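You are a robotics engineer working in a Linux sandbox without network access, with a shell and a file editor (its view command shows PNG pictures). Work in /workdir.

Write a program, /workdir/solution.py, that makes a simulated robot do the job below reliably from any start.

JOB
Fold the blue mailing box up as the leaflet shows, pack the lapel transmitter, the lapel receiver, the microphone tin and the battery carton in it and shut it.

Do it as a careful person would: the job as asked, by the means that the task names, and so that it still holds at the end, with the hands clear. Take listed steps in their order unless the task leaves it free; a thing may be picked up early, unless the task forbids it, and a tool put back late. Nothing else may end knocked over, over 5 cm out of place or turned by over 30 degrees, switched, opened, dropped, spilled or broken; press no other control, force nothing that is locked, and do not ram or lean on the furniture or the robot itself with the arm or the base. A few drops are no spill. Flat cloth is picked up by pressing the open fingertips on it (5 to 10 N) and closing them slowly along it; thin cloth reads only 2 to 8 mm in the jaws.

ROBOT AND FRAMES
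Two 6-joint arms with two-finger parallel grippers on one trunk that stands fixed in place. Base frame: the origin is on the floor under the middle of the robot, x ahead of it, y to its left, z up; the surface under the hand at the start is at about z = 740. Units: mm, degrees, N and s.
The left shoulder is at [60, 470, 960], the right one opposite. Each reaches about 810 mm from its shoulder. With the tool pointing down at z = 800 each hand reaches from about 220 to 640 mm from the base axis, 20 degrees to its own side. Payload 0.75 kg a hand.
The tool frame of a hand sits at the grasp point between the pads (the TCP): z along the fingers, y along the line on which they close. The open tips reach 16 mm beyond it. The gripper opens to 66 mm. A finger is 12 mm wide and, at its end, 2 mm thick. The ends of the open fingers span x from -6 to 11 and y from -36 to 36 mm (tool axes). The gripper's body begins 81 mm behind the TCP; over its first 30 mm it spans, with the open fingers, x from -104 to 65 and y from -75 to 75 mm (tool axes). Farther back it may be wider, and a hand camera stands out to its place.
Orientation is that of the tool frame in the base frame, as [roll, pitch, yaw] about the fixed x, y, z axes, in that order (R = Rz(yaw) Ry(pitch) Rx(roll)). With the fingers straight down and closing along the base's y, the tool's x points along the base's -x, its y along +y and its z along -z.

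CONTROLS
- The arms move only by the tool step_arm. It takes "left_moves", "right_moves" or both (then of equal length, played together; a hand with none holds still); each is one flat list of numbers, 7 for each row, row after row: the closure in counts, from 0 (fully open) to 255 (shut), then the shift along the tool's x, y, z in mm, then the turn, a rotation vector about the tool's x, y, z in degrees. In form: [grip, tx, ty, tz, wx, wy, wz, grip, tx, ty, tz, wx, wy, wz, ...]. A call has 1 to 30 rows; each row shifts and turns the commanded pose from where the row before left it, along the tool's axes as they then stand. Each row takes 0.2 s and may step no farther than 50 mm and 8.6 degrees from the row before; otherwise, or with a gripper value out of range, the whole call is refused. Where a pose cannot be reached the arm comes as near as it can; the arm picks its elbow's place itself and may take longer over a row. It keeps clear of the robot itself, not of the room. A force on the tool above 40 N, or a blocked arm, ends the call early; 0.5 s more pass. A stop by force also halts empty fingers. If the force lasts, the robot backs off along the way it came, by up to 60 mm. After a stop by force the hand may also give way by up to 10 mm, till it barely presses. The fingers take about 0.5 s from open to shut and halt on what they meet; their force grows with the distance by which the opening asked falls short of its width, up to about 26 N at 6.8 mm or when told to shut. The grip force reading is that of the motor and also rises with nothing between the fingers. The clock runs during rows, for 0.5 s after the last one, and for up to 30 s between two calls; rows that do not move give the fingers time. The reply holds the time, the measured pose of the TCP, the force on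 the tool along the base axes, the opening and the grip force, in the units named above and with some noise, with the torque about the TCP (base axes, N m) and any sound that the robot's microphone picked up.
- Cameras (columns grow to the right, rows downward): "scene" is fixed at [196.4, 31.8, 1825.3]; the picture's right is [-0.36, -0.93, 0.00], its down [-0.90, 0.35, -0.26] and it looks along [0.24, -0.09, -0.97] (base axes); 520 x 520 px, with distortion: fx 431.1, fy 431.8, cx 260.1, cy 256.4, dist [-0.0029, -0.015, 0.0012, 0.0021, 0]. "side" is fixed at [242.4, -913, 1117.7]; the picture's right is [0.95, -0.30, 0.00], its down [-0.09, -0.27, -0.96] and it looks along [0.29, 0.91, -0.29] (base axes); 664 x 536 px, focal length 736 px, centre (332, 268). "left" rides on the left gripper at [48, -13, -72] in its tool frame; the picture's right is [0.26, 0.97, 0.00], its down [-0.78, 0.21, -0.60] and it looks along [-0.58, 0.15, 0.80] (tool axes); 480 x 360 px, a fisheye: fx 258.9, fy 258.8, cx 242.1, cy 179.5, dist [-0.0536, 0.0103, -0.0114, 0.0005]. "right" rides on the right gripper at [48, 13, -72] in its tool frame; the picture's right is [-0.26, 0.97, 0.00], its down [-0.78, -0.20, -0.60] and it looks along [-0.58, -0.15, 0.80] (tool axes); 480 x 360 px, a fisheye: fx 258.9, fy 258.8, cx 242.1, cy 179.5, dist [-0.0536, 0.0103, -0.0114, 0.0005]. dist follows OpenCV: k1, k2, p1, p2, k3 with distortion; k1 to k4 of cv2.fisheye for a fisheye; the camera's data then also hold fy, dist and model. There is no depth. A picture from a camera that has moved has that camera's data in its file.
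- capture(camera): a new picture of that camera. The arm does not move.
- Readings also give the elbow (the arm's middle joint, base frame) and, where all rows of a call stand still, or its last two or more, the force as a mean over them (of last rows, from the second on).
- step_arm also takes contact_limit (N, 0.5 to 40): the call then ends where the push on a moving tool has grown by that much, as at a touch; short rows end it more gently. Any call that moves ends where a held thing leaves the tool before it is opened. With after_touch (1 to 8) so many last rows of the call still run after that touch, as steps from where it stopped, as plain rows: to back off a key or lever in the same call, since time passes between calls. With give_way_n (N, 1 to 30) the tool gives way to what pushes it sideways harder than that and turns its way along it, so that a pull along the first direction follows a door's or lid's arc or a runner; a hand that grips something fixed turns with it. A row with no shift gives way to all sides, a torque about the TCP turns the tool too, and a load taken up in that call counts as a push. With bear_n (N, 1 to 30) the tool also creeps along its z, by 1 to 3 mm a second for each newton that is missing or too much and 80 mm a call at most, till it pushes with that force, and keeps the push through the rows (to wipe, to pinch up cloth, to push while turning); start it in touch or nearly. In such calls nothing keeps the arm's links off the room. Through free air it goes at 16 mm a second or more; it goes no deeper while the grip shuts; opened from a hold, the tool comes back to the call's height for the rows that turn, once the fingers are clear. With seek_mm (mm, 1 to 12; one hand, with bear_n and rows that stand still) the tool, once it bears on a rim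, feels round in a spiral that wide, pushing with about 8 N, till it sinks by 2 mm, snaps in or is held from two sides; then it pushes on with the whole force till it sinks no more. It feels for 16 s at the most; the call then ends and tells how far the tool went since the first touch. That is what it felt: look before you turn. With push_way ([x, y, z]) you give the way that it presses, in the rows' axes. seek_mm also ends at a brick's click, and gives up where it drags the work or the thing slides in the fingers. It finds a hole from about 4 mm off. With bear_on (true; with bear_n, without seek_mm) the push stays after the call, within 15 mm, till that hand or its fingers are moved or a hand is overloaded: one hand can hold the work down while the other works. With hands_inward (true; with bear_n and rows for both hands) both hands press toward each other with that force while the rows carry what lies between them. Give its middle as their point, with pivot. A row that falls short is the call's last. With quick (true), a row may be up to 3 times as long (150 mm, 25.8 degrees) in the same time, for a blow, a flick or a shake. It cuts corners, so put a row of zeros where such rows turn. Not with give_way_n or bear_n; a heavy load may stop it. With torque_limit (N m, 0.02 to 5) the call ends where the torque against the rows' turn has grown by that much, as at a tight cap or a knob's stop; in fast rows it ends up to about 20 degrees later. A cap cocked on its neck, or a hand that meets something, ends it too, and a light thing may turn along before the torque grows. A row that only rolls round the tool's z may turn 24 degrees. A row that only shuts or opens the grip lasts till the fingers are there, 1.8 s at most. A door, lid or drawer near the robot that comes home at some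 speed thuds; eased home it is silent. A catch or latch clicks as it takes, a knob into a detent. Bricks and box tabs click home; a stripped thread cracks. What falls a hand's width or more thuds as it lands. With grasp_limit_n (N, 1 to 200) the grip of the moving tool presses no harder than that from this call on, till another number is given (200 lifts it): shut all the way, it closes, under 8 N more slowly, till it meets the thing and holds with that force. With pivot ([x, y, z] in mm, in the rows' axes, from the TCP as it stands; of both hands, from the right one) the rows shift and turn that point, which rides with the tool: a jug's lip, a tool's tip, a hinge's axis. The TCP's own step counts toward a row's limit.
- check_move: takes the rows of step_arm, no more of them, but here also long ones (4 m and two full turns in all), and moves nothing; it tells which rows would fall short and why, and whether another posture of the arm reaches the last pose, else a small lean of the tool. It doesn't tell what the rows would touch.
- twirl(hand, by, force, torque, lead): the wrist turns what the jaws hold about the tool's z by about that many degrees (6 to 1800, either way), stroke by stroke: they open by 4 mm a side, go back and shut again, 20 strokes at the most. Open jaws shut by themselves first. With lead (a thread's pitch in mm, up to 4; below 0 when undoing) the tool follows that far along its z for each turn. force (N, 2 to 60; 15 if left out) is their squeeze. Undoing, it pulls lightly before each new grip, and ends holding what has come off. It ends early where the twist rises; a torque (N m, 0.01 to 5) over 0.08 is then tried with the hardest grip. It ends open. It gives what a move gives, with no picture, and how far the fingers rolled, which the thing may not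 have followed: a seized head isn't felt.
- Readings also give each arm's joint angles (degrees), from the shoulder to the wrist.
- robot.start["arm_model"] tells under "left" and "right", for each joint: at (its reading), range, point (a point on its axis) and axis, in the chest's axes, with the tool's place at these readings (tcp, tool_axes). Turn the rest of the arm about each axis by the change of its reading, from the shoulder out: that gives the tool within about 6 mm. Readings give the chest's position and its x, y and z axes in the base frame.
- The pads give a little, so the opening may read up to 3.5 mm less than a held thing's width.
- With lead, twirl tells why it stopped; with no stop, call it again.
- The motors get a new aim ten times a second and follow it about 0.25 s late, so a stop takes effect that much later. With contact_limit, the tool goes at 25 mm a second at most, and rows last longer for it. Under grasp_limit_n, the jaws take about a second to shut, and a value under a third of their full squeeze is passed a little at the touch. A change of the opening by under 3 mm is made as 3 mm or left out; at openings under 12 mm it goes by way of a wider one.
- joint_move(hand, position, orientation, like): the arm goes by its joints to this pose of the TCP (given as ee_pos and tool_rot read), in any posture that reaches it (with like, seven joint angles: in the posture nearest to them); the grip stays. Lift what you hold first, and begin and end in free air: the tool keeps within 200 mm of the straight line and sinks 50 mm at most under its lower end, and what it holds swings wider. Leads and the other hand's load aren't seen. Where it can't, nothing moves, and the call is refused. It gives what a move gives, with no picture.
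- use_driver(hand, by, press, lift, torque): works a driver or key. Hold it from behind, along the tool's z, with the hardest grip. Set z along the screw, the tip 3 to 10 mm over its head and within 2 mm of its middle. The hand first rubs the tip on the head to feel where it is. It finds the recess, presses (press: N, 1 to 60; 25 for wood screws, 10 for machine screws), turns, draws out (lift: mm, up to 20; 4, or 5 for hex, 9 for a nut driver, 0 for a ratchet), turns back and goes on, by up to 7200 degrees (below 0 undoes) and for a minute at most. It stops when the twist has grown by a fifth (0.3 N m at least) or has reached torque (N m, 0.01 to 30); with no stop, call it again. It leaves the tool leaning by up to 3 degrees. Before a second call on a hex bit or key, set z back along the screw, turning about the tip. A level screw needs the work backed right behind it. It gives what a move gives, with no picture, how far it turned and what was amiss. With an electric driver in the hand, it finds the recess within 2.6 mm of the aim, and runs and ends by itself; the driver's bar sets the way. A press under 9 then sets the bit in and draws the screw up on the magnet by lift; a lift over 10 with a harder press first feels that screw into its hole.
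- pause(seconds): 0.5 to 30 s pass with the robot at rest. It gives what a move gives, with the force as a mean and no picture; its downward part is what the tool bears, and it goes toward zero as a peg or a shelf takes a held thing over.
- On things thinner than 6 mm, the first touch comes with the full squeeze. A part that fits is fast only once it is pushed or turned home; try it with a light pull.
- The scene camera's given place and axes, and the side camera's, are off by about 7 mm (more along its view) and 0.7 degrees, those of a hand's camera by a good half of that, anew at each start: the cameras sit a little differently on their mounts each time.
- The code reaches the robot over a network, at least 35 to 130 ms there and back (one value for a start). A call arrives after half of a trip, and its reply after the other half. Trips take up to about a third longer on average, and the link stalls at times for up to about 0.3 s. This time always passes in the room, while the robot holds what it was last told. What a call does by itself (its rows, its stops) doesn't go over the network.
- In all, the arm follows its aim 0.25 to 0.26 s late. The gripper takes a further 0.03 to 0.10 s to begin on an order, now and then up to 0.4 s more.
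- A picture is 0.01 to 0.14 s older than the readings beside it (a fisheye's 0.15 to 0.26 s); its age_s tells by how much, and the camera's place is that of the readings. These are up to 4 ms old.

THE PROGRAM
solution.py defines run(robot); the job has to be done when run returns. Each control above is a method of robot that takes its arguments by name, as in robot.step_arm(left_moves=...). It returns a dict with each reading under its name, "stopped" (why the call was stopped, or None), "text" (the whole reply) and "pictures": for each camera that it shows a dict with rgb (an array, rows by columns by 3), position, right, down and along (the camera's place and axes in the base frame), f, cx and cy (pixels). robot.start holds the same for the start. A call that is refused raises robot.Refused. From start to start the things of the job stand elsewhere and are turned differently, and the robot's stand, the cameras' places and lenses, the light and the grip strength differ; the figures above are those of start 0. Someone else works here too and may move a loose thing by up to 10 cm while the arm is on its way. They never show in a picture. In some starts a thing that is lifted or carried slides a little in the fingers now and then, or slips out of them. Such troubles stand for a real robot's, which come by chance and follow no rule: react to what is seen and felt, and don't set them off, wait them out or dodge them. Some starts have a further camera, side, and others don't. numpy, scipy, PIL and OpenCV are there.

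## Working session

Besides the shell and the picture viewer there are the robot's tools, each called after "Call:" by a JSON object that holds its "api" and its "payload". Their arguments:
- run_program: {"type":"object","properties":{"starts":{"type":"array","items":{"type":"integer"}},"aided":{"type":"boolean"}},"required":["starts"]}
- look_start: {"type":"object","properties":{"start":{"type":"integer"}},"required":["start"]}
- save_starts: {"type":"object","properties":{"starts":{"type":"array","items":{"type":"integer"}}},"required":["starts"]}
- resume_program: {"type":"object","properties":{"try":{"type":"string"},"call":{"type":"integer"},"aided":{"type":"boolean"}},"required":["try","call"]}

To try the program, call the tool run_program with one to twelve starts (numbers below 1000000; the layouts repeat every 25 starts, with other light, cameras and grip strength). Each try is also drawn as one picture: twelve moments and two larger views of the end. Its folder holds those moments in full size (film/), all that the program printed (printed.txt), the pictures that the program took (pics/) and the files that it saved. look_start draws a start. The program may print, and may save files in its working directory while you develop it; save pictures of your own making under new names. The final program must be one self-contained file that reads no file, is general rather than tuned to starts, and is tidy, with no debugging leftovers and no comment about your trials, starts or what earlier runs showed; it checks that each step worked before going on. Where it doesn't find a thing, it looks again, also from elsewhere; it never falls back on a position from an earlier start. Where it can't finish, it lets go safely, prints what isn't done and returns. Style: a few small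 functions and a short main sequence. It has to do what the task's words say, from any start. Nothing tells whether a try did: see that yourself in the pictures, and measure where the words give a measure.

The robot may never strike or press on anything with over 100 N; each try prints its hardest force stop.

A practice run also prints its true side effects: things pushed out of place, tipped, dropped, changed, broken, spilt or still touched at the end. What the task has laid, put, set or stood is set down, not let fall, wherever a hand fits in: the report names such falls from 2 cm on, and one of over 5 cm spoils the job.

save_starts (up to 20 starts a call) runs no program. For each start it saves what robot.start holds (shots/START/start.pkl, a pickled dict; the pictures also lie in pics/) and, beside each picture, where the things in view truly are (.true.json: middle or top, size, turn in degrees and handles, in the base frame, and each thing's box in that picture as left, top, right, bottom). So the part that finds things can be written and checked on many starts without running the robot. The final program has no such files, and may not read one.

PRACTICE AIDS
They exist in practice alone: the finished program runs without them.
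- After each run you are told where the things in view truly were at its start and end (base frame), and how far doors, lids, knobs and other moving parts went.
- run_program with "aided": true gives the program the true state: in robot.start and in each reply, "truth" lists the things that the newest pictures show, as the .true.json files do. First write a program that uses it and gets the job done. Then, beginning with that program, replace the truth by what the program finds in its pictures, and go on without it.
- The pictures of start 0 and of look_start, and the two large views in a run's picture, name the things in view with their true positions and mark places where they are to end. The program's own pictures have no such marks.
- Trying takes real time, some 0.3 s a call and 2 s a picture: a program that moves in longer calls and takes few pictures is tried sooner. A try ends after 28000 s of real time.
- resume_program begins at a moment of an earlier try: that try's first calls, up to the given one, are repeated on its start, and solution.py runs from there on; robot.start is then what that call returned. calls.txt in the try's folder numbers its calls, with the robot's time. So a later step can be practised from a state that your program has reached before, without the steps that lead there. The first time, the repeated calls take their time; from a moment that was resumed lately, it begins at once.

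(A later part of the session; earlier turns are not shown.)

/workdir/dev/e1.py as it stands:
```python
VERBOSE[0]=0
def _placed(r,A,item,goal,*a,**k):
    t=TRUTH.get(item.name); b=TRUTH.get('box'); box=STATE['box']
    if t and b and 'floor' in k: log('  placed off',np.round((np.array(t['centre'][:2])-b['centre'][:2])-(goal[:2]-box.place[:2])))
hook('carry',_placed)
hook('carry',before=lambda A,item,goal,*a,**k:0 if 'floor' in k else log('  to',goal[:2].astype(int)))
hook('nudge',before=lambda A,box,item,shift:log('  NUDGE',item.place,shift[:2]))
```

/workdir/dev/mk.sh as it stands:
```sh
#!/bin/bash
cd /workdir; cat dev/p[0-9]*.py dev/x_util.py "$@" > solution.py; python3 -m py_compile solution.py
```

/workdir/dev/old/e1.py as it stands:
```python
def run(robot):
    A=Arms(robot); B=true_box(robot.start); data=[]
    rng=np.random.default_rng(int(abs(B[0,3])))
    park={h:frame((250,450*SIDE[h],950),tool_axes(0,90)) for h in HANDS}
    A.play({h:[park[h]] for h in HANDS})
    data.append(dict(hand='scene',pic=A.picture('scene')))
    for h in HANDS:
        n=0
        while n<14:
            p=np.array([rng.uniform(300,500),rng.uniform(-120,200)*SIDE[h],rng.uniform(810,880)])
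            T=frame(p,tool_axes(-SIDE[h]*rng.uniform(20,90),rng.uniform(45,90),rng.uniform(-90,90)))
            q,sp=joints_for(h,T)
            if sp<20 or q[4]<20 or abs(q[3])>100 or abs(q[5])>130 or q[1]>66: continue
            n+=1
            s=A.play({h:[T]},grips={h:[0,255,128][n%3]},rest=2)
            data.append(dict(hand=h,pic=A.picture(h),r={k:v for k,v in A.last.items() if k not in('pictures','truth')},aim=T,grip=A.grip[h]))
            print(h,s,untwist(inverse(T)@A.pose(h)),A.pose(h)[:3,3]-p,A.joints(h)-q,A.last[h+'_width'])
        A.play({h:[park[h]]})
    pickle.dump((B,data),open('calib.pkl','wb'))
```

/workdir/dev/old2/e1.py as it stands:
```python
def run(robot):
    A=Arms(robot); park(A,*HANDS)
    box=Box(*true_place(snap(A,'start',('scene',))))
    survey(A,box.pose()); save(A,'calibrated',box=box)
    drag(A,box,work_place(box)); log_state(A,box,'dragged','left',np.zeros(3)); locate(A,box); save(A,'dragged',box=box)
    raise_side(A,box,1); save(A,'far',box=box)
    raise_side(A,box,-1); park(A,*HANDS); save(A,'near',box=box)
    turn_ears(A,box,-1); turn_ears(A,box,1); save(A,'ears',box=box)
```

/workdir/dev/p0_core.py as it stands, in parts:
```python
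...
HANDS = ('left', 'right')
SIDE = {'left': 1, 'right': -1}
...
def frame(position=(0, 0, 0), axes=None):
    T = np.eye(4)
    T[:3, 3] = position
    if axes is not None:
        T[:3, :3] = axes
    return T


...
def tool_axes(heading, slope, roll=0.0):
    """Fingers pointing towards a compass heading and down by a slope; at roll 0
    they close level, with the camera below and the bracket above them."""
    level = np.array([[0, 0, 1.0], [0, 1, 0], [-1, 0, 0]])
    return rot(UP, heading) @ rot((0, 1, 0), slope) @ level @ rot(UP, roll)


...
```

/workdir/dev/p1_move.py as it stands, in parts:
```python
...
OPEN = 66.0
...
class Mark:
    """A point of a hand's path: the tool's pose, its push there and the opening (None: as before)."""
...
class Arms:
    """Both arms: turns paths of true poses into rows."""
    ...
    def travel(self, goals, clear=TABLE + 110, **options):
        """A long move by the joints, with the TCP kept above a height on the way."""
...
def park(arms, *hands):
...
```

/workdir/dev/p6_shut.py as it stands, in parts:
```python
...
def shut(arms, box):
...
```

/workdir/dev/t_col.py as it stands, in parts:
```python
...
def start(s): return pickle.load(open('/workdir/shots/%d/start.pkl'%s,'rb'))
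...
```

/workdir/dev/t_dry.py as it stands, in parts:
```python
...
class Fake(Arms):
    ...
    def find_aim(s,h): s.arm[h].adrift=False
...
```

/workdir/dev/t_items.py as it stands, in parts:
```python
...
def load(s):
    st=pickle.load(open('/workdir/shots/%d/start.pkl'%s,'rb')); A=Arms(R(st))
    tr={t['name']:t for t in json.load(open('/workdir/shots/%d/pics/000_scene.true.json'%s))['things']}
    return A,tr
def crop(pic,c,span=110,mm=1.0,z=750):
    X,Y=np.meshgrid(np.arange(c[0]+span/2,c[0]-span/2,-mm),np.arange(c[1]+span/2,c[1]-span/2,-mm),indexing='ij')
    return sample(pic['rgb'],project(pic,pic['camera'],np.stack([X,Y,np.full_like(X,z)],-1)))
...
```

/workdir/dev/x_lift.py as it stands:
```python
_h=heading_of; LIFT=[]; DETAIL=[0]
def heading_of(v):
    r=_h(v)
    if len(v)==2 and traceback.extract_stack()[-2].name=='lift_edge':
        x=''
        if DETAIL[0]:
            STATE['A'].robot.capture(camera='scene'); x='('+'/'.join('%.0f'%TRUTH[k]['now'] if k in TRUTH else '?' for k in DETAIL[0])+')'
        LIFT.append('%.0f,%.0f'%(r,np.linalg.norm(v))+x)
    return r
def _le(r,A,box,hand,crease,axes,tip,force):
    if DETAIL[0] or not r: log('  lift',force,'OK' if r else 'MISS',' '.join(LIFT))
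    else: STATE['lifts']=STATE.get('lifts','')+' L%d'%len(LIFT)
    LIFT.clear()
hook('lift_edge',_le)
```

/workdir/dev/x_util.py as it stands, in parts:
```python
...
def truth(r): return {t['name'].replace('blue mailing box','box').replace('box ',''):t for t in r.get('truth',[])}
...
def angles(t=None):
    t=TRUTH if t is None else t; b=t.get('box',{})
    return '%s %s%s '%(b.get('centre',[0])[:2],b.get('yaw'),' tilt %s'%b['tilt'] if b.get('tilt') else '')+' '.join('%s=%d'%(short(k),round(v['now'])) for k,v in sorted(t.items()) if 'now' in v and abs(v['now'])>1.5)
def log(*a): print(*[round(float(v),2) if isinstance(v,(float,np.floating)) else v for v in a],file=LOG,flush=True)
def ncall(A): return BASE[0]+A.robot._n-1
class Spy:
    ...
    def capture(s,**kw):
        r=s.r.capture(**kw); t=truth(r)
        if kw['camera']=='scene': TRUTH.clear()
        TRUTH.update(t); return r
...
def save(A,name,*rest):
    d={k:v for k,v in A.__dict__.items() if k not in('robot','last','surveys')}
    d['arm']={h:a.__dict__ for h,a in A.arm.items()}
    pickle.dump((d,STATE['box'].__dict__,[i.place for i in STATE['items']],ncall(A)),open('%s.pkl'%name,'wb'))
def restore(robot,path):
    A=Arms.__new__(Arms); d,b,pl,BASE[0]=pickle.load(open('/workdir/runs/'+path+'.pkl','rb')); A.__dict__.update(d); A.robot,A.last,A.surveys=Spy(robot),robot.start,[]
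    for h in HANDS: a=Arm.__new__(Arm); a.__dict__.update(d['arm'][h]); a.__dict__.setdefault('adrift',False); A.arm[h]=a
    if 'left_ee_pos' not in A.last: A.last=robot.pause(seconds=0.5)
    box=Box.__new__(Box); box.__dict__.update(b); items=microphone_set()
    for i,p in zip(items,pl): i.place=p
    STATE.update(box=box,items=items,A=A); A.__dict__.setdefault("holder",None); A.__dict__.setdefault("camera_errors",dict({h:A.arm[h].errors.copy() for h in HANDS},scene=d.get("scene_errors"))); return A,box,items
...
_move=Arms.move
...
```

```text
truly, at the start (base frame, mm): blue mailing box middle [468.0, 45.0, 741.0], turned -178.0 degrees; lapel transmitter middle [453.0, -394.0, 750.0], turned -91.0 degrees; blue mailing box inside top [468.0, 43.0, 743.0], turned -178.0 degrees; lapel receiver middle [513.0, -314.0, 750.0], turned -76.0 degrees; microphone tin middle [589.0, 347.0, 749.0], turned 150.0 degrees; battery carton middle [371.0, 361.0, 748.0], turned 123.0 degrees; blue mailing box right front ear middle [336.0, 147.0, 741.0], turned to -0.0 degrees (shut 90.0, open 0.0); blue mailing box wall top middle [462.0, 183.0, 741.0], turned to -0.0 degrees (shut 90.0, open 0.0); blue mailing box front wall middle [464.0, 153.0, 741.0], turned to -0.0 degrees (shut 90.0, open 0.0); blue mailing box right back ear middle [344.0, -68.0, 741.0], turned to 0.0 degrees (shut 90.0, open 0.0); blue mailing box inner wall middle [461.0, 212.0, 741.0], turned to -0.0 degrees (shut 90.0, open 0.0); blue mailing box right lid wing middle [358.0, -174.0, 741.0], turned to 0.0 degrees (shut 90.0, open 0.0); blue mailing box right side middle [339.0, 40.0, 741.0], turned to 0.0 degrees (shut 90.0, open 0.0); blue mailing box lid middle [475.0, -167.0, 741.0], turned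 to 0.0 degrees (shut 90.0, open 0.0); blue mailing box back wall middle [472.0, -64.0, 741.0], turned to -0.0 degrees (shut 90.0, open 0.0); blue mailing box left front ear middle [592.0, 157.0, 741.0], turned to -0.0 degrees (shut 90.0, open 0.0)
truly, at the end (base frame, mm): blue mailing box middle [406.0, -12.0, 741.0], turned 179.0 degrees; lapel transmitter middle [449.0, -37.0, 753.0], turned -92.0 degrees; blue mailing box inside top [406.0, -13.0, 743.0], turned 179.0 degrees; lapel receiver middle [363.0, -36.0, 753.0], turned -90.0 degrees; microphone tin middle [443.0, 21.0, 752.0], turned 103.0 degrees; battery carton middle [363.0, 19.0, 751.0], turned 89.0 degrees; blue mailing box right back ear middle [332.0, -89.0, 768.0], turned to 89.5 degrees (shut 90.0, open 0.0); blue mailing box right front ear middle [335.0, 68.0, 768.0], turned to 89.6 degrees (shut 90.0, open 0.0); blue mailing box back wall middle [404.0, -94.0, 768.0], turned to 87.7 degrees (shut 90.0, open 0.0)
truly, parts that move: blue mailing box right front ear turns from 90 (shut) to 0 (open) degrees: -0 at the start, -60.4 to 150.4 on the way, 89.6 at the end; blue mailing box wall top turns from 90 (shut) to 0 (open) degrees: -0 at the start, -0 to 97.1 on the way, 89.9 at the end; blue mailing box front wall turns from 90 (shut) to 0 (open) degrees: -0 at the start, -0 to 90.5 on the way, 89.5 at the end; blue mailing box right back ear turns from 90 (shut) to 0 (open) degrees: 0 at the start, -60.3 to 154.6 on the way, 89.5 at the end; blue mailing box inner wall turns from 90 (shut) to 0 (open) degrees: -0 at the start, -0 to 110.6 on the way, 89.3 at the end; blue mailing box right lid wing turns from 90 (shut) to 0 (open) degrees: 0 at the start, 0 to 147.8 on the way, 88.1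 at the end; blue mailing box right side turns from 90 (shut) to 0 (open) degrees: 0 at the start, 0 to 155.3 on the way, 89.8 at the end; blue mailing box lid turns from 90 (shut) to 0 (open) degrees: 0 at the start, -0.3 to 94.4 on the way, 94.1 at the end

start 165: the program ran to its end; ended at 1252 s after 588 calls; force stops 0; side effects: none; picture: runs/124_start165/film.png
truly, at the start (base frame, mm): blue mailing box middle [444.0, -81.0, 741.0], turned 17.0 degrees; lapel transmitter middle [522.0, -424.0, 750.0], turned -85.0 degrees; blue mailing box inside top [444.0, -79.0, 743.0], turned 17.0 degrees; lapel receiver middle [412.0, -380.0, 750.0], turned -82.0 degrees; microphone tin middle [267.0, 292.0, 749.0], turned 91.0 degrees; battery carton middle [409.0, 385.0, 748.0], turned -128.0 degrees; blue mailing box left lid wing middle [270.0, 91.0, 741.0], turned to 0.0 degrees (shut 90.0, open 0.0); blue mailing box left back ear middle [291.0, -15.0, 741.0], turned to 0.0 degrees (shut 90.0, open 0.0); blue mailing box left side middle [322.0, -118.0, 741.0], turned to 0.0 degrees (shut 90.0, open 0.0); blue mailing box left front ear middle [353.0, -221.0, 741.0], turned to -0.0 degrees (shut 90.0, open 0.0); blue mailing box lid middle [384.0, 121.0, 741.0], turned to 0.0 degrees (shut 90.0, open 0.0); blue mailing box back wall middle [413.0, 23.0, 741.0], turned to -0.0 degrees (shut 90.0, open 0.0); blue mailing box front wall middle [476.0, -185.0, 741.0], turned to -0.0 degrees (shut 90.0, open 0.0); blue mailing box lid flap middle [355.0, 216.0, 741.0], turned to 0.0 degrees (shut 90.0, open 0.0); blue mailing box wall top middle [484.0, -213.0, 741.0], turned to -0.0 degrees (shut 90.0, open 0.0); blue mailing box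 inner wall middle [493.0, -242.0, 741.0], turned to -0.0 degrees (shut 90.0, open 0.0)
truly, at the end (base frame, mm): blue mailing box middle [406.0, -11.0, 741.0], turned 3.0 degrees; lapel transmitter middle [449.0, -32.0, 753.0], turned -88.0 degrees; blue mailing box inside top [406.0, -10.0, 743.0], turned 3.0 degrees; lapel receiver middle [362.0, -41.0, 753.0], turned -88.0 degrees; microphone tin middle [441.0, 25.0, 752.0], turned 45.0 degrees; battery carton middle [357.0, 14.0, 751.0], turned -88.0 degrees; blue mailing box left front ear middle [338.0, -93.0, 768.0], turned to 89.6 degrees (shut 90.0, open 0.0); blue mailing box wall top middle [410.0, -90.0, 795.0], turned to 89.3 degrees (shut 90.0, open 0.0); blue mailing box front wall middle [410.0, -93.0, 768.0], turned to 89.5 degrees (shut 90.0, open 0.0); blue mailing box left back ear middle [329.0, 63.0, 768.0], turned to 89.5 degrees (shut 90.0, open 0.0); blue mailing box inner wall middle [410.0, -86.0, 769.0], turned to 89.9 degrees (shut 90.0, open 0.0)
truly, parts that move: blue mailing box left lid wing turns from 90 (shut) to 0 (open) degrees: 0 at the start, 0 to 149.2 on the way, 88.8 at the end; blue mailing box left back ear turns from 90 (shut) to 0 (open) degrees: 0 at the start, -50.9 to 152.9 on the way, 89.5 at the end; blue mailing box left side turns from 90 (shut) to 0 (open) degrees: 0 at the start, 0 to 152.6 on the way, 89.8 at the end; blue mailing box left front ear turns from 90 (shut) to 0 (open) degrees: -0 at the start, -51 to 153 on the way, 89.6 at the end; blue mailing box lid turns from 90 (shut) to 0 (open) degrees: 0 at the start, -1.3 to 94.6 on the way, 93.9 at the end; blue mailing box back wall turns from 90 (shut) to 0 (open) degrees: -0 at the start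, -0.2 to 90.5 on the way, 87.8 at the end; blue mailing box front wall turns from 90 (shut) to 0 (open) degrees: -0 at the start, -0 to 90.5 on the way, 89.5 at the end; blue mailing box lid flap turns from 90 (shut) to 0 (open) degrees: 0 at the start, 0 to 125 on the way, 85.9 at the end

start 166: the program ran to its end; ended at 1285 s after 607 calls; force stops 0; side effects: none; picture: runs/124_start166/film.png
truly, at the start (base frame, mm): blue mailing box middle [479.0, 66.0, 741.0], turned 164.0 degrees; lapel transmitter middle [566.0, -394.0, 750.0], turned -9.0 degrees; blue mailing box inside top [479.0, 65.0, 743.0], turned 164.0 degrees; lapel receiver middle [376.0, -395.0, 750.0], turned -72.0 degrees; microphone tin middle [324.0, 358.0, 749.0], turned -9.0 degrees; battery carton middle [590.0, 309.0, 748.0], turned 67.0 degrees; blue mailing box right front ear middle [387.0, 206.0, 741.0], turned to -0.0 degrees (shut 90.0, open 0.0); blue mailing box right side middle [356.0, 103.0, 741.0], turned to 0.0 degrees (shut 90.0, open 0.0); blue mailing box lid flap middle [392.0, -231.0, 741.0], turned to 0.0 degrees (shut 90.0, open 0.0); blue mailing box front wall middle [510.0, 170.0, 741.0], turned to -0.0 degrees (shut 90.0, open 0.0); blue mailing box lid middle [419.0, -136.0, 741.0], turned to 0.0 degrees (shut 90.0, open 0.0); blue mailing box wall top middle [518.0, 199.0, 741.0], turned to -0.0 degrees (shut 90.0, open 0.0); blue mailing box inner wall middle [527.0, 227.0, 741.0], turned to -0.0 degrees (shut 90.0, open 0.0); blue mailing box right lid wing middle [306.0, -106.0, 741.0], turned to 0.0 degrees (shut 90.0, open 0.0); blue mailing box left lid wing middle [531.0, -173.0, 741.0], turned to 0.0 degrees (shut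 90.0, open 0.0); blue mailing box right back ear middle [326.0, 0.0, 741.0], turned to 0.0 degrees (shut 90.0, open 0.0)
truly, at the end (base frame, mm): blue mailing box middle [405.0, -10.0, 741.0], turned 179.0 degrees; lapel transmitter middle [448.0, -37.0, 753.0], turned -94.0 degrees; blue mailing box inside top [405.0, -12.0, 743.0], turned 179.0 degrees; lapel receiver middle [364.0, -36.0, 753.0], turned -91.0 degrees; microphone tin middle [442.0, 24.0, 752.0], turned -71.0 degrees; battery carton middle [357.0, 19.0, 751.0], turned 86.0 degrees; blue mailing box right back ear middle [331.0, -87.0, 768.0], turned to 89.5 degrees (shut 90.0, open 0.0); blue mailing box right front ear middle [334.0, 69.0, 768.0], turned to 89.6 degrees (shut 90.0, open 0.0); blue mailing box back wall middle [403.0, -93.0, 768.0], turned to 87.8 degrees (shut 90.0, open 0.0); blue mailing box wall top middle [406.0, 68.0, 795.0], turned to 89.7 degrees (shut 90.0, open 0.0)
truly, parts that move: blue mailing box right front ear turns from 90 (shut) to 0 (open) degrees: -0 at the start, -58 to 149.2 on the way, 89.6 at the end; blue mailing box right side turns from 90 (shut) to 0 (open) degrees: 0 at the start, 0 to 154.6 on the way, 89.8 at the end; blue mailing box lid flap turns from 90 (shut) to 0 (open) degrees: 0 at the start, 0 to 121.8 on the way, 85.4 at the end; blue mailing box front wall turns from 90 (shut) to 0 (open) degrees: -0 at the start, -0 to 90.5 on the way, 89.5 at the end; blue mailing box lid turns from 90 (shut) to 0 (open) degrees: 0 at the start, -0.5 to 94.4 on the way, 94.4 at the end; blue mailing box wall top turns from 90 (shut) to 0 (open) degrees: -0 at the start, -0 to 97.6 on the way, 89.7 at the end; blue mailing box inner wall turns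 from 90 (shut) to 0 (open) degrees: -0 at the start, -0 to 110.1 on the way, 89.6 at the end; blue mailing box right lid wing turns from 90 (shut) to 0 (open) degrees: 0 at the start, 0 to 149.6 on the way, 88.4 at the end
```

```bash
cd /workdir; for d in runs/124_start*; do echo "$d: $(cat $d/printed.txt | head -3)"; done; ls runs/124_start155 runs/124_start155/film
```

```text
runs/124_start155: 
runs/124_start156: 
runs/124_start157: 
runs/124_start158: 
runs/124_start159: 
runs/124_start160: 
runs/124_start161: 
runs/124_start162: 
runs/124_start163: 
runs/124_start164: 
runs/124_start165: 
runs/124_start166: 
runs/124_start155:
calls.txt
film
film.png
pics
printed.txt
solution.py

runs/124_start155/film:
00_0s.png
01_166s.png
02_388s.png
03_581s.png
04_727s.png
05_852s.png
06_970s.png
07_1027s.png
08_1080s.png
09_1105s.png
10_1168s.png
11_1243s.png
```

View /workdir/runs/124_start155/film.png

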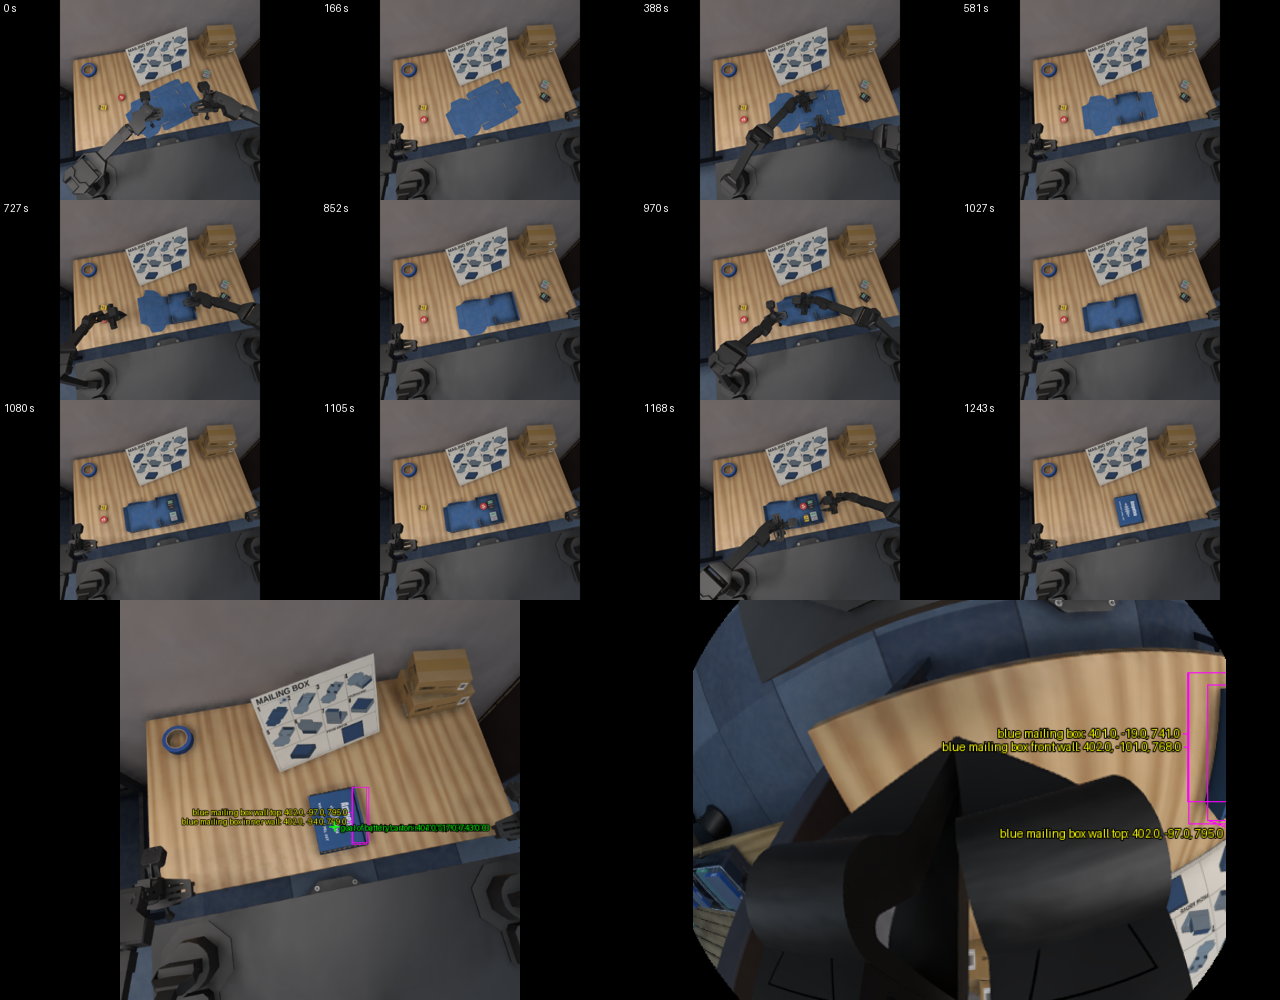

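```bash
cd /workdir; cat dev/mont.py; ls runs/124_start155/pics | tail -8; cat > dev/ends.py <<'EOF'
import sys,glob,json,numpy as np,cv2
from PIL import Image, ImageDraw
tiles=[]
for d in sorted(glob.glob('/workdir/runs/%s_start*'%sys.argv[1])):
    ps=sorted(glob.glob(d+'/pics/*scene.png'),key=lambda p:int(p.split('/')[-1].split('_')[0]))
    im=Image.open(ps[-1]).convert('RGB'); j=json.load(open(ps[-1][:-4]+'.json'))
    p=np.array([405,-12,770])-j['position']; c=np.array([p@np.array(j[k]) for k in('right','down','along')])
    u,v=j['cx']+j['f']*c[0]/c[2],j['cy']+j['f']*c[1]/c[2]
    t=im.crop((int(u-65),int(v-65),int(u+65),int(v+65))).resize((300,300),Image.LANCZOS)
    ImageDraw.Draw(t).text((4,4),d.split('/')[-1],fill=(255,255,0)); tiles.append(t)
W=4; M=Image.new('RGB',(300*W,300*((len(tiles)+W-1)//W)))
for i,t in enumerate(tiles): M.paste(t,(300*(i%W),300*(i//W)))
M.save('/tmp/m.png')
EOF
python3 dev/ends.py 124
```

```text
import sys
from PIL import Image, ImageDraw
def mont(files,out,cols=2,scale=1.0):
    ims=[Image.open(f).convert('RGB') for f in files]
    ims=[i.resize((int(i.width*scale),int(i.height*scale)),Image.LANCZOS) for i in ims]
    w=max(i.width for i in ims);h=max(i.height for i in ims)
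    M=Image.new('RGB',(w*cols,h*((len(ims)+cols-1)//cols)))
    for k,i in enumerate(ims):
        ImageDraw.Draw(i).text((2,2),files[k].split('/')[-1],fill=(255,255,0)); M.paste(i,((k%cols)*w,(k//cols)*h))
    M.save(out)
if __name__=="__main__":
    import os
    if os.path.exists("/tmp/m.png"): os.remove("/tmp/m.png")
    mont(sys.argv[3:],'/tmp/m.png',int(sys.argv[1]),float(sys.argv[2]))
597_scene.json
597_scene.png
612_scene.json
612_scene.png
631_scene.json
631_scene.png
632_scene.json
632_scene.png
```

View /tmp/m.png

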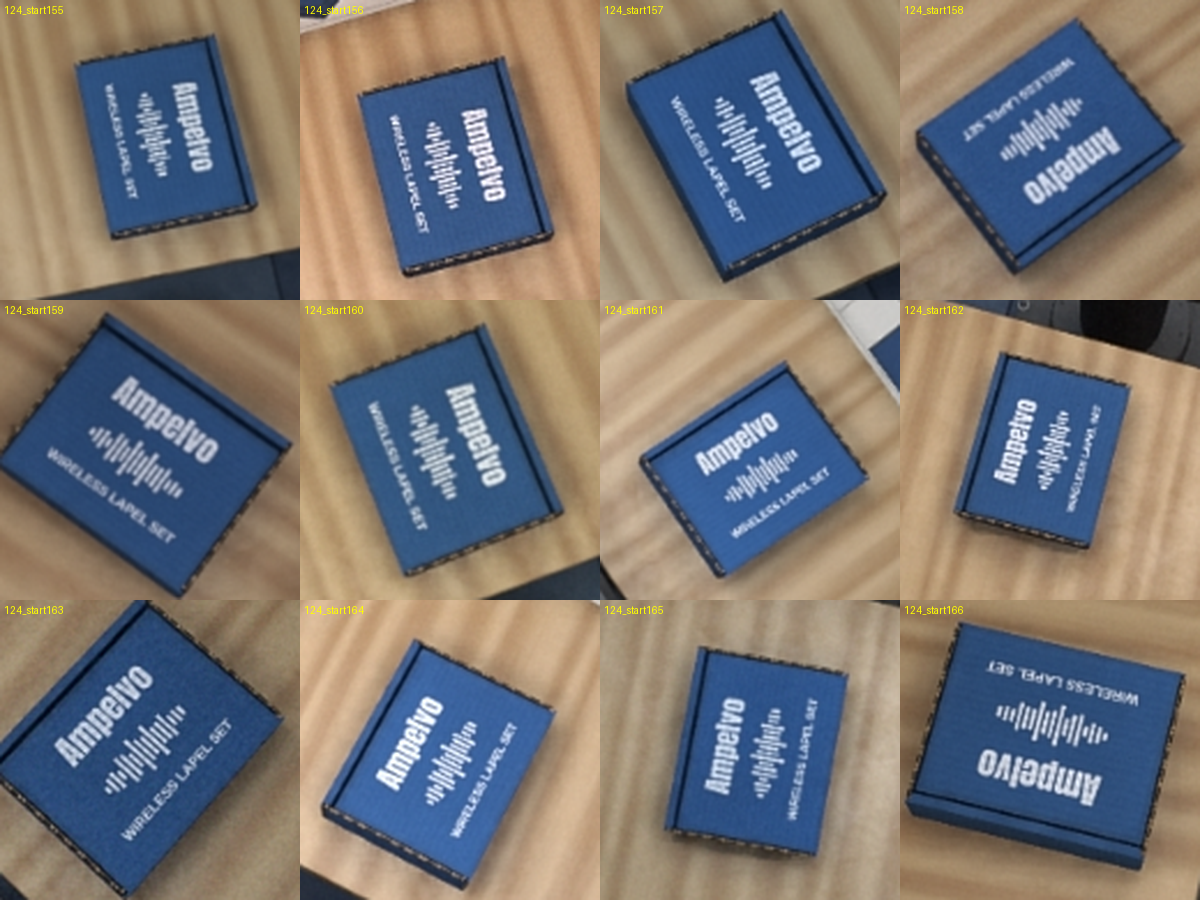

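```bash
cd /workdir; for d in runs/11[0-9]_start* runs/12[0-3]_start*; do if [ -f $d/log.txt ] && grep -q "> .* shut" $d/log.txt; then echo "$(basename $d) $(tail -1 $d/log.txt | grep -o '[LR]Bear=[0-9-]*\|Bw=[0-9]*\|lid=[0-9]*\|[LR]side=[0-9]*' | tr '\n' ' ')"; fi; done | grep -v "LBear=\(89\|90\) .*RBear=\(89\|90\)" | head -40; tail -3 runs/123_start142/log.txt
```

```text
111_start25 LBear=90 
111_start28 LBear=90 
111_start31 LBear=90 
111_start43 Bw=46 LBear=88 Lside=91 RBear=87 Rside=90 
111_start44 LBear=90 
111_start47 Bw=49 LBear=87 Lside=90 RBear=88 Rside=91 
111_start48 LBear=90 
112_start57 
112_start59 
112_start61 Bw=88 RBear=90 
112_start62 
112_start63 RBear=90 
112_start66 Bw=88 RBear=90 
112_start68 
113_start75 LBear=90 
113_start76 LBear=90 
113_start77 
113_start79 LBear=90 
113_start80 LBear=90 
113_start83 LBear=90 
113_start85 
113_start89 
113_start90 
113_start92 
113_start97 Bw=43 LBear=86 Lside=90 RBear=87 Rside=90 
113_start99 LBear=90 
115_start97 LBear=90 
116_start97 LBear=90 
117_start120 LBear=90 
117_start121 LBear=90 
117_start122 LBear=90 
117_start123 LBear=90 
117_start124 LBear=90 
117_start125 LBear=90 
117_start127 LBear=90 
117_start128 LBear=90 
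117_start129 LBear=90 
117_start130 LBear=90 
117_start131 LBear=90 
118_start126 LBear=90 
< ok 12s d0 [400.0, -16.0] 1.0 Fw=90 inw=87 LBear=86 LFear=90 Lwing=88 Lside=90 flap=59 RBear=84 RFear=90 Rwing=91 Rside=90 wtop=92
> 549 shut
< ok 55s d0 [401.0, -16.0] 1.0 Fw=90 inw=87 LBear=90 LFear=90 wtop=92
```

```bash
cd /workdir; python3 - <<'EOF'
import glob,re
for d in sorted(glob.glob('runs/11[1-9]_start*')+glob.glob('runs/12[0-3]_start*')):
    try: L=open(d+'/log.txt').read().split('\n')
    except: continue
    if not any(' shut' in l for l in L): continue
    out=[];name=''
    for l in L:
        if l.startswith('>'): name=l.split()[2]+''.join(l.split()[3:4])
        if l.startswith('< ok') and name in('turn_ears1','raise_back','raise_flap','packbattery'):
            g=lambda k:(re.findall(k+r'=(-?\d+)',l) or ['?'])[0]
            out.append('%s %s/%s'%(name[:8],g('LBear'),g('RBear')))
    print(d[5:],' | '.join(out))
EOF
grep -c . runs/124_start157/calls.txt; ls runs/124_start157/film
```

```text
111_start25 turn_ear 88/85 | raise_ba ?/? | raise_fl ?/? | packbatt 87/84
111_start28 turn_ear 87/85 | raise_ba ?/? | raise_fl ?/? | packbatt 86/84
111_start31 turn_ear 89/84 | raise_ba ?/? | raise_fl ?/? | packbatt 88/83
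111_start43 turn_ear 87/85 | raise_ba ?/? | raise_fl ?/? | packbatt 86/84
111_start44 turn_ear 89/85 | raise_ba ?/? | raise_fl ?/? | packbatt 88/84
111_start47 turn_ear 87/85 | raise_ba ?/? | raise_fl ?/? | packbatt 86/84
111_start48 turn_ear 87/85 | raise_ba ?/? | raise_fl ?/? | packbatt 86/84
112_start57 turn_ear 88/86 | raise_ba ?/? | raise_fl ?/? | packbatt 87/85
112_start59 turn_ear 89/85 | raise_ba ?/? | raise_fl ?/? | packbatt 88/84
112_start61 turn_ear 85/88 | raise_ba ?/? | raise_fl ?/? | packbatt 84/87
112_start62 turn_ear 88/86 | raise_ba ?/? | raise_fl ?/? | packbatt 87/85
112_start63 turn_ear 86/88 | raise_ba ?/? | raise_fl ?/? | packbatt 86/87
112_start66 turn_ear 86/87 | raise_ba ?/? | raise_fl ?/87 | packbatt 85/86
112_start68 turn_ear 88/85 | raise_ba ?/? | raise_fl ?/? | packbatt 87/84
113_start75 turn_ear 87/84 | raise_ba ?/? | raise_fl ?/? | packbatt 86/84
113_start76 turn_ear 87/85 | raise_ba ?/? | raise_fl ?/? | packbatt 86/84
113_start77 turn_ear 88/86 | raise_ba ?/? | raise_fl ?/? | packbatt 87/85
113_start79 turn_ear 88/85 | raise_ba ?/? | raise_fl ?/? | packbatt 88/84
113_start80 turn_ear 88/86 | raise_ba ?/? | raise_fl ?/? | packbatt 87/86
113_start83 turn_ear 87/86 | raise_ba ?/? | raise_fl ?/? | packbatt 86/85
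113_start85 turn_ear 87/86 | raise_ba ?/? | raise_fl ?/? | packbatt 86/85
113_start89 turn_ear 86/88 | raise_ba ?/? | raise_fl ?/? | packbatt 85/87
113_start90 turn_ear 88/85 | raise_ba ?/? | raise_fl ?/? | packbatt 87/84
113_start92 turn_ear 87/86 | raise_ba ?/? | raise_fl ?/? | packbatt 86/85
113_start97 turn_ear 86/87 | raise_ba ?/? | raise_fl ?/? | packbatt 85/86
113_start99 turn_ear 88/86 | raise_ba ?/? | raise_fl ?/? | packbatt 87/85
115_start97 
116_start97 
117_start120 turn_ear 88/85 | raise_ba ?/? | raise_fl ?/? | packbatt 87/84
117_start121 turn_ear 88/84 | raise_ba ?/? | raise_fl ?/? | packbatt 88/84
117_start122 turn_ear 86/85 | raise_ba ?/? | raise_fl ?/? | packbatt 85/84
117_start123 turn_ear 87/86 | raise_ba ?/? | raise_fl ?/? | packbatt 86/85
117_start124 turn_ear 87/86 | raise_ba ?/? | raise_fl ?/? | packbatt 86/85
117_start125 turn_ear 88/85 | raise_ba ?/? | raise_fl ?/? | packbatt 87/84
117_start127 turn_ear 87/85 | raise_ba ?/? | raise_fl ?/? | packbatt 86/84
117_start128 turn_ear 87/85 | raise_ba ?/? | raise_fl ?/? | packbatt 86/84
117_start129 turn_ear 86/85 | raise_ba ?/? | raise_fl ?/? | packbatt 86/84
117_start130 turn_ear 88/85 | raise_ba ?/? | raise_fl ?/? | packbatt 87/84
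117_start131 turn_ear 88/84 | raise_ba ?/? | raise_fl ?/? | packbatt 87/83
118_start126 turn_ear 88/85 | raise_ba ?/? | raise_fl ?/? | packbatt 87/84
118_start127 turn_ear 87/85 | raise_ba ?/? | raise_fl ?/? | packbatt 86/84
118_start132 turn_ear 87/86 | raise_ba ?/? | raise_fl ?/? | packbatt 86/85
118_start133 turn_ear 86/86 | raise_ba ?/? | raise_fl ?/? | packbatt 85/85
118_start134 turn_ear 87/84 | raise_ba ?/? | raise_fl ?/? | packbatt 86/83
118_start135 turn_ear 87/85 | raise_ba ?/? | raise_fl ?/? | packbatt 86/84
118_start136 turn_ear 84/88 | raise_ba ?/? | raise_fl ?/? | packbatt 83/87
118_start137 turn_ear 87/85 | raise_ba ?/? | raise_fl ?/? | packbatt 86/84
118_start138 turn_ear 85/87 | raise_ba ?/? | raise_fl ?/? | packbatt 84/86
118_start139 turn_ear 85/89 | raise_ba ?/? | raise_fl ?/? | packbatt 84/88
118_start141 turn_ear 85/88 | raise_ba ?/? | raise_fl ?/? | packbatt 84/87
121_start135 packbatt 86/84
122_start135 packbatt 86/84
123_start140 turn_ear 87/86 | raise_ba ?/? | raise_fl ?/? | packbatt 86/85
123_start142 turn_ear 87/85 | raise_ba ?/? | raise_fl ?/? | packbatt 86/84
123_start143 turn_ear 87/85 | raise_ba ?/? | raise_fl ?/? | packbatt 86/84
123_start144 turn_ear 89/84 | raise_ba ?/? | raise_fl ?/? | packbatt 88/84
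123_start145 turn_ear 88/85 | raise_ba ?/? | raise_fl ?/? | packbatt 87/84
123_start146 turn_ear 88/84 | raise_ba ?/? | raise_fl ?/? | packbatt 87/83
123_start147 turn_ear 86/86 | raise_ba ?/? | raise_fl ?/? | packbatt 85/85
123_start148 turn_ear 86/86 | raise_ba ?/? | raise_fl ?/? | packbatt 85/85
123_start149 turn_ear 87/86 | raise_ba ?/? | raise_fl ?/? | packbatt 86/85
123_start150 turn_ear 87/84 | raise_ba ?/? | raise_fl ?/? | packbatt 86/83
123_start153 turn_ear 88/85 | raise_ba ?/? | raise_fl ?/? | packbatt 87/84
123_start154 turn_ear 87/86 | raise_ba ?/? | raise_fl ?/? | packbatt 86/85
616
00_0s.png
01_169s.png
02_415s.png
03_688s.png
04_789s.png
05_909s.png
06_1007s.png
07_1042s.png
08_1098s.png
09_1150s.png
10_1215s.png
11_1290s.png
```

```bash
cd /workdir; cat dev/e6.py; for s in 146 143 147; do grep "> .* shut" runs/123_start$s/log.txt; done; grep "> .*turn_ears" runs/123_start146/log.txt
cat > dev/POINT <<'EOF'
import sys
P=json.load(open('/workdir/dev/WHICH'))
A,box,items=restore(robot,P)
def ears(tag):
    A.robot.capture(camera='scene'); A.robot.capture(camera='left'); A.robot.capture(camera='right'); log(ncall(A),tag,angles())
def m(s,paths,*a,**k):
    _move(s,paths,*a,**k); fn=traceback.extract_stack()[-2].name
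    if fn in('swing_lid','raise_lid'): ears(fn)
Arms.move=m
shut(A,box)
for h in HANDS:
    A.travel({h:Mark(frame((470,150*SIDE[h],880),tool_axes(-60*SIDE[h],60)),width=OPEN)},rest=2); ears('end'); park(A,h)
EOF
n=$(grep "> .* shut" runs/123_start146/log.txt | cut -d' ' -f2); echo "\"123_start146/c$n\"" > dev/WHICH; dev/mk.sh dev/x_lift.py dev/e1.py dev/e6.py
```

```text
def _n(r,A,box,item,shift):
    A.robot.capture(camera='scene'); log('  nudged',shift[:2],'lag',A.lag('left'),'now',TRUTH.get(item.name,{}).get('centre'),TRUTH.get(item.name,{}).get('tilt'),TRUTH['box']['centre'],TRUTH['box']['yaw'])
hook('nudge',_n,before=lambda A,box,item,shift:log('  nudge from',item.place,TRUTH.get(item.name,{}).get('centre')))
def drop_at(A,box,item,x,y,h):
    """dev: let the item fall at a place of the box frame"""
    hand,slope,start=hover_over(A,item)
    goal=np.r_[apply(box.pose(),(x,y,0))[:2],h]; end=grip_pose(hand,goal,slope)
    A.move({hand:[Mark(start@frame((0,0,-b)),width=min(OPEN,item.width+20)) for b in (70,25,0)]},step=14,rest=1)
    A.move({hand:Mark(start,width=0)},rest=6,grasp_limit_n=20)
    A.travel({hand:Mark(frame(68*UP)@end)},clear=start[2,3]+68,rest=1)
    log('held',A.width(hand)); A.move({hand:Mark(frame(68*UP)@end,width=OPEN)},rest=3,grasp_limit_n=200); item.place=None; park(A)
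    A.robot.capture(camera='scene'); t=TRUTH.get(item.name,{}); log('dropped at',apply(inverse(box.pose()),t.get('centre',(0,0,0))),t.get('yaw'),t.get('tilt'))
def run(robot):
    exec(open('/workdir/dev/POINT').read(),dict(globals(),robot=robot))
> 520 shut
> 554 shut
> 557 shut
> 209 turn_ears -1
> 230 turn_ears 1
```

Call:
{"api": "resume_program", "payload": {"try": "123_start146", "call": 520, "aided": true}}

```text
start 146: the program ran to its end; ended at 1240 s after 108 calls; force stops 0; side effects: none; picture: runs/125_start146/film.png
truly, at the start (base frame, mm): blue mailing box middle [417.0, -70.0, 741.0], turned -10.0 degrees; lapel transmitter middle [544.0, -464.0, 750.0], turned -22.0 degrees; blue mailing box inside top [417.0, -69.0, 743.0], turned -10.0 degrees; lapel receiver middle [383.0, -479.0, 750.0], turned -144.0 degrees; microphone tin middle [646.0, 277.0, 749.0], turned -32.0 degrees; battery carton middle [352.0, 304.0, 748.0], turned 107.0 degrees; blue mailing box inner wall middle [387.0, -235.0, 741.0], turned to -0.0 degrees (shut 90.0, open 0.0); blue mailing box wall top middle [392.0, -206.0, 741.0], turned to -0.0 degrees (shut 90.0, open 0.0); blue mailing box front wall middle [397.0, -177.0, 741.0], turned to -0.0 degrees (shut 90.0, open 0.0); blue mailing box right front ear middle [523.0, -199.0, 741.0], turned to -0.0 degrees (shut 90.0, open 0.0); blue mailing box left front ear middle [271.0, -153.0, 741.0], turned to -0.0 degrees (shut 90.0, open 0.0); blue mailing box left back ear middle [310.0, 58.0, 741.0], turned to 0.0 degrees (shut 90.0, open 0.0); blue mailing box right side middle [543.0, -93.0, 741.0], turned to 0.0 degrees (shut 90.0, open 0.0); blue mailing box left side middle [291.0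, -48.0, 741.0], turned to 0.0 degrees (shut 90.0, open 0.0); blue mailing box left lid wing middle [339.0, 162.0, 741.0], turned to 0.0 degrees (shut 90.0, open 0.0); blue mailing box back wall middle [436.0, 36.0, 741.0], turned to -0.0 degrees (shut 90.0, open 0.0)
truly, at the end (base frame, mm): blue mailing box middle [407.0, -16.0, 741.0], turned 2.0 degrees; lapel transmitter middle [453.0, -37.0, 753.0], turned -88.0 degrees; blue mailing box inside top [407.0, -15.0, 743.0], turned 2.0 degrees; lapel receiver middle [368.0, -43.0, 753.0], turned -88.0 degrees; microphone tin middle [441.0, 21.0, 752.0], turned -57.0 degrees; battery carton middle [359.0, 12.0, 751.0], turned 90.0 degrees; blue mailing box left front ear middle [338.0, -97.0, 768.0], turned to 89.6 degrees (shut 90.0, open 0.0); blue mailing box wall top middle [410.0, -95.0, 795.0], turned to 90.2 degrees (shut 90.0, open 0.0); blue mailing box front wall middle [410.0, -98.0, 768.0], turned to 89.5 degrees (shut 90.0, open 0.0); blue mailing box inner wall middle [410.0, -91.0, 768.0], turned to 89.1 degrees (shut 90.0, open 0.0); blue mailing box lid flap middle [410.0, -86.0, 767.0], turned to 85.5 degrees (shut 90.0, open 0.0); blue mailing box left back ear middle [333.0, 60.0, 768.0], turned to 89.5 degrees (shut 90.0, open 0.0)
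truly, parts that move: blue mailing box inner wall turns from 90 (shut) to 0 (open) degrees: -0 at the start, -0 to 110.3 on the way, 89.1 at the end; blue mailing box wall top turns from 90 (shut) to 0 (open) degrees: -0 at the start, -0 to 97.8 on the way, 90.2 at the end; blue mailing box front wall turns from 90 (shut) to 0 (open) degrees: -0 at the start, -0 to 90.5 on the way, 89.5 at the end; blue mailing box right front ear turns from 90 (shut) to 0 (open) degrees: -0 at the start, -68.1 to 149.5 on the way, 89.6 at the end; blue mailing box left front ear turns from 90 (shut) to 0 (open) degrees: -0 at the start, -55 to 150.2 on the way, 89.6 at the end; blue mailing box left back ear turns from 90 (shut) to 0 (open) degrees: 0 at the start, -55 to 154.6 on the way, 89.5 at the end; blue mailing box right side turns from 90 (shut) to 0 (open) degrees: 0 at the start, 0 to 158.9 on the way, 89.7 at the end; blue mailing box left side turns from 90 (shut) to 0 (open) degrees: 0 at the start, 0 to 153.9 on the way, 89.8 at the end
```

```bash
cd /workdir; cat runs/125_start146/log.txt | sed -e 's/ Fw=90//; s/ [LR]Fear=90//g; s/ inw=[0-9]*//; s/ wtop=[0-9]*//' | cut -c1-200
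```

```text
532 raise_lid [407.0, -17.0] 2.0 LBear=87 Lwing=90 Lside=90 flap=61
536 raise_lid [407.0, -16.0] 2.0 tilt 2 LBear=88 Lwing=90 Lside=90 lid=4 flap=61
541 raise_lid [407.0, -16.0] 2.0 Lwing=86 Lside=90 flap=61 Rside=89
547 swing_lid [407.0, -16.0] 2.0 Lwing=86 Lside=90 flap=61 Rwing=90
551 swing_lid [407.0, -16.0] 2.0 Lwing=86 Lside=90 flap=61 Rwing=90
555 swing_lid [407.0, -16.0] 2.0 Lwing=86 Lside=90 lid=3 flap=61 Rwing=90
559 swing_lid [407.0, -16.0] 2.0 Lwing=86 Lside=90 lid=5 flap=61 Rwing=90
563 swing_lid [407.0, -16.0] 2.0 Lwing=86 Lside=90 lid=6 flap=61 Rwing=90
567 swing_lid [407.0, -16.0] 2.0 Lwing=86 Lside=90 lid=8 flap=61 Rwing=90
571 swing_lid [407.0, -16.0] 2.0 Lwing=86 Lside=90 lid=8 flap=61 Rwing=90
575 swing_lid [407.0, -16.0] 2.0 Lwing=86 Lside=90 lid=12 flap=61 Rwing=90
579 swing_lid [407.0, -16.0] 2.0 Lwing=86 Lside=90 lid=21 flap=61 Rwing=90
583 swing_lid [407.0, -16.0] 2.0 Bw=90 Lwing=86 lid=31 flap=61 Rwing=90
587 swing_lid [407.0, -16.0] 2.0 Bw=90 Lwing=87 lid=44 flap=61 Rwing=90
591 swing_lid [407.0, -16.0] 2.0 Bw=90 Lwing=88 lid=57 flap=61 Rwing=90
595 swing_lid [407.0, -16.0] 2.0 Bw=90 Lwing=88 lid=57 flap=61 Rwing=90
620 end [407.0, -16.0] 2.0 Bw=88 LBear=90 Lwing=88 Lside=90 lid=94 RBear=90 Rwing=90 Rside=90
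626 end [407.0, -16.0] 2.0 Lwing=88 lid=94 flap=86 Rwing=90 Rside=90
```

```bash
cd /workdir; grep -n "capture" runs/124_start157/calls.txt | tail -12 | cut -c1-110; tail -3 runs/124_start157/calls.txt | cut -c1-150; python3 - <<'EOF'
import glob,re
v=[]
for d in sorted(glob.glob('runs/11[1-9]_start*')+glob.glob('runs/12[0-3]_start*')):
    try: L=open(d+'/log.txt').read().split('\n')
    except: continue
    name=''
    for l in L:
        if l.startswith('>'): name=l.split()[2]+''.join(l.split()[3:4])
        if l.startswith('< ok') and name=='turn_ears1':
            g=lambda k:(re.findall(k+r'=(-?\d+)',l) or ['?'])[0]
            v.append('%s/%s'%(g('LFear'),g('RFear')))
print(*v)
EOF
cat > dev/e7.py <<'EOF'
def run(robot):
    r=robot.capture(camera='scene'); log(angles(truth(r)))
    A=Arms(Spy(robot)) if 'left_ee_pos' in robot.start else None
    if A is None:
        robot.start.update(robot.pause(seconds=0.5)); A=Arms(Spy(robot))
    for h in HANDS:
        A.find_aim(h)
    for h in HANDS:
      for x,y,z,hd,sl in ((470,150,880,-60,60),(540,110,830,-100,55)):
        A.travel({h:Mark(frame((x,y*SIDE[h],z),tool_axes(hd*SIDE[h],sl)),width=OPEN)},rest=2); A.robot.capture(camera=h); log(angles())
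      park(A,h)
EOF
dev/mk.sh dev/e7.py
```

```text
553:553 1150.0 s capture
554:554 1150.3 s capture
556:556 1153.7 s capture
558:558 1157.0 s capture
566:566 1174.3 s capture
570:570 1184.2 s capture
571:571 1184.4 s capture
572:572 1185.3 s capture
581:581 1215.2 s capture
596:596 1238.1 s capture
615:615 1289.7 s capture
616:616 1289.8 s capture
614 1289.6 s pause
615 1289.7 s capture
616 1289.8 s capture
86/85 86/84 86/86 90/81 87/84 87/85 86/86 88/84 85/84 88/84 86/86 87/82 86/86 86/85 87/84 93/85 90/86 86/85 87/87 90/85 86/86 86/85 86/88 89/84 87/84 87/86 86/85 85/85 86/85 86/85 87/85 86/86 87/86 85/84 86/84 86/84 86/86 86/85 87/85 85/84 85/85 86/84 87/84 86/85 85/86 87/84 85/87 86/85 88/84 86/85 88/84 87/85 86/84 86/84 84/85 86/85 86/85 86/84 86/85 87/85 86/85 87/84
```

Call:
{"api": "resume_program", "payload": {"try": "124_start157", "call": 616, "aided": true}}

```text
start 157: the program ran to its end; ended at 1318 s after 15 calls; force stops 0; side effects: none; picture: runs/126_start157/film.png
truly, at the start (base frame, mm): blue mailing box middle [424.0, 38.0, 741.0], turned -9.0 degrees; lapel transmitter middle [374.0, -306.0, 750.0], turned 45.0 degrees; blue mailing box inside top [425.0, 40.0, 743.0], turned -9.0 degrees; lapel receiver middle [544.0, -331.0, 750.0], turned -29.0 degrees; microphone tin middle [694.0, 319.0, 749.0], turned -38.0 degrees; battery carton middle [475.0, 491.0, 748.0], turned -116.0 degrees; blue mailing box left back ear middle [314.0, 164.0, 741.0], turned to 0.0 degrees (shut 90.0, open 0.0); blue mailing box left lid wing middle [341.0, 268.0, 741.0], turned to 0.0 degrees (shut 90.0, open 0.0); blue mailing box back wall middle [441.0, 145.0, 741.0], turned to -0.0 degrees (shut 90.0, open 0.0);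 blue mailing box lid middle [457.0, 247.0, 741.0], turned to 0.0 degrees (shut 90.0, open 0.0); blue mailing box left side middle [298.0, 58.0, 741.0], turned to 0.0 degrees (shut 90.0, open 0.0); blue mailing box lid flap middle [472.0, 344.0, 741.0], turned to 0.0 degrees (shut 90.0, open 0.0); blue mailing box right lid wing middle [574.0, 232.0, 741.0], turned to 0.0 degrees (shut 90.0, open 0.0); blue mailing box right back ear middle [567.0, 124.0, 741.0], turned to 0.0 degrees (shut 90.0, open 0.0); blue mailing box left front ear middle [281.0, -48.0, 741.0], turned to -0.0 degrees (shut 90.0, open 0.0); blue mailing box inner wall middle [398.0, -128.0, 741.0], turned to -0.0 degrees (shut 90.0, open 0.0)
truly, at the end (base frame, mm): blue mailing box middle [404.0, -12.0, 741.0], turned 2.0 degrees; lapel transmitter middle [442.0, -34.0, 753.0], turned 92.0 degrees; blue mailing box inside top [404.0, -10.0, 743.0], turned 2.0 degrees; lapel receiver middle [364.0, -38.0, 753.0], turned -87.0 degrees; microphone tin middle [439.0, 25.0, 752.0], turned -107.0 degrees; battery carton middle [358.0, 18.0, 751.0], turned -87.0 degrees; blue mailing box left front ear middle [335.0, -93.0, 768.0], turned to 89.6 degrees (shut 90.0, open 0.0); blue mailing box wall top middle [407.0, -90.0, 795.0], turned to 89.1 degrees (shut 90.0, open 0.0); blue mailing box front wall middle [407.0, -93.0, 768.0], turned to 89.5 degrees (shut 90.0, open 0.0); blue mailing box inner wall middle [407.0, -86.0, 769.0], turned to 90.1 degrees (shut 90.0, open 0.0); blue mailing box left back ear middle [328.0, 64.0, 768.0], turned to 89.5 degrees (shut 90.0, open 0.0); blue mailing box lid flap middle [406.0, -82.0, 767.0], turned to 85.5 degrees (shut 90.0, open 0.0)
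truly, parts that move: blue mailing box left back ear turns from 90 (shut) to 0 (open) degrees: 0 at the start, -55.9 to 153.4 on the way, 89.5 at the end; blue mailing box left lid wing turns from 90 (shut) to 0 (open) degrees: 0 at the start, 0 to 148.8 on the way, 88.1 at the end; blue mailing box back wall turns from 90 (shut) to 0 (open) degrees: -0 at the start, -0.1 to 90.5 on the way, 87.7 at the end; blue mailing box lid turns from 90 (shut) to 0 (open) degrees: 0 at the start, -1.1 to 94.4 on the way, 94.2 at the end; blue mailing box left side turns from 90 (shut) to 0 (open) degrees: 0 at the start, 0 to 154.3 on the way, 89.7 at the end; blue mailing box lid flap turns from 90 (shut) to 0 (open) degrees: 0 at the start, 0 to 118.3 on the way, 85.5 at the end; blue mailing box right lid wing turns from 90 (shut) to 0 (open) degrees: 0 at the start, 0 to 160.2 on the way, 88.3 at the end; blue mailing box right back ear turns from 90 (shut) to 0 (open) degrees: 0 at the start, -69.5 to 148 on the way, 89.5 at the end
```

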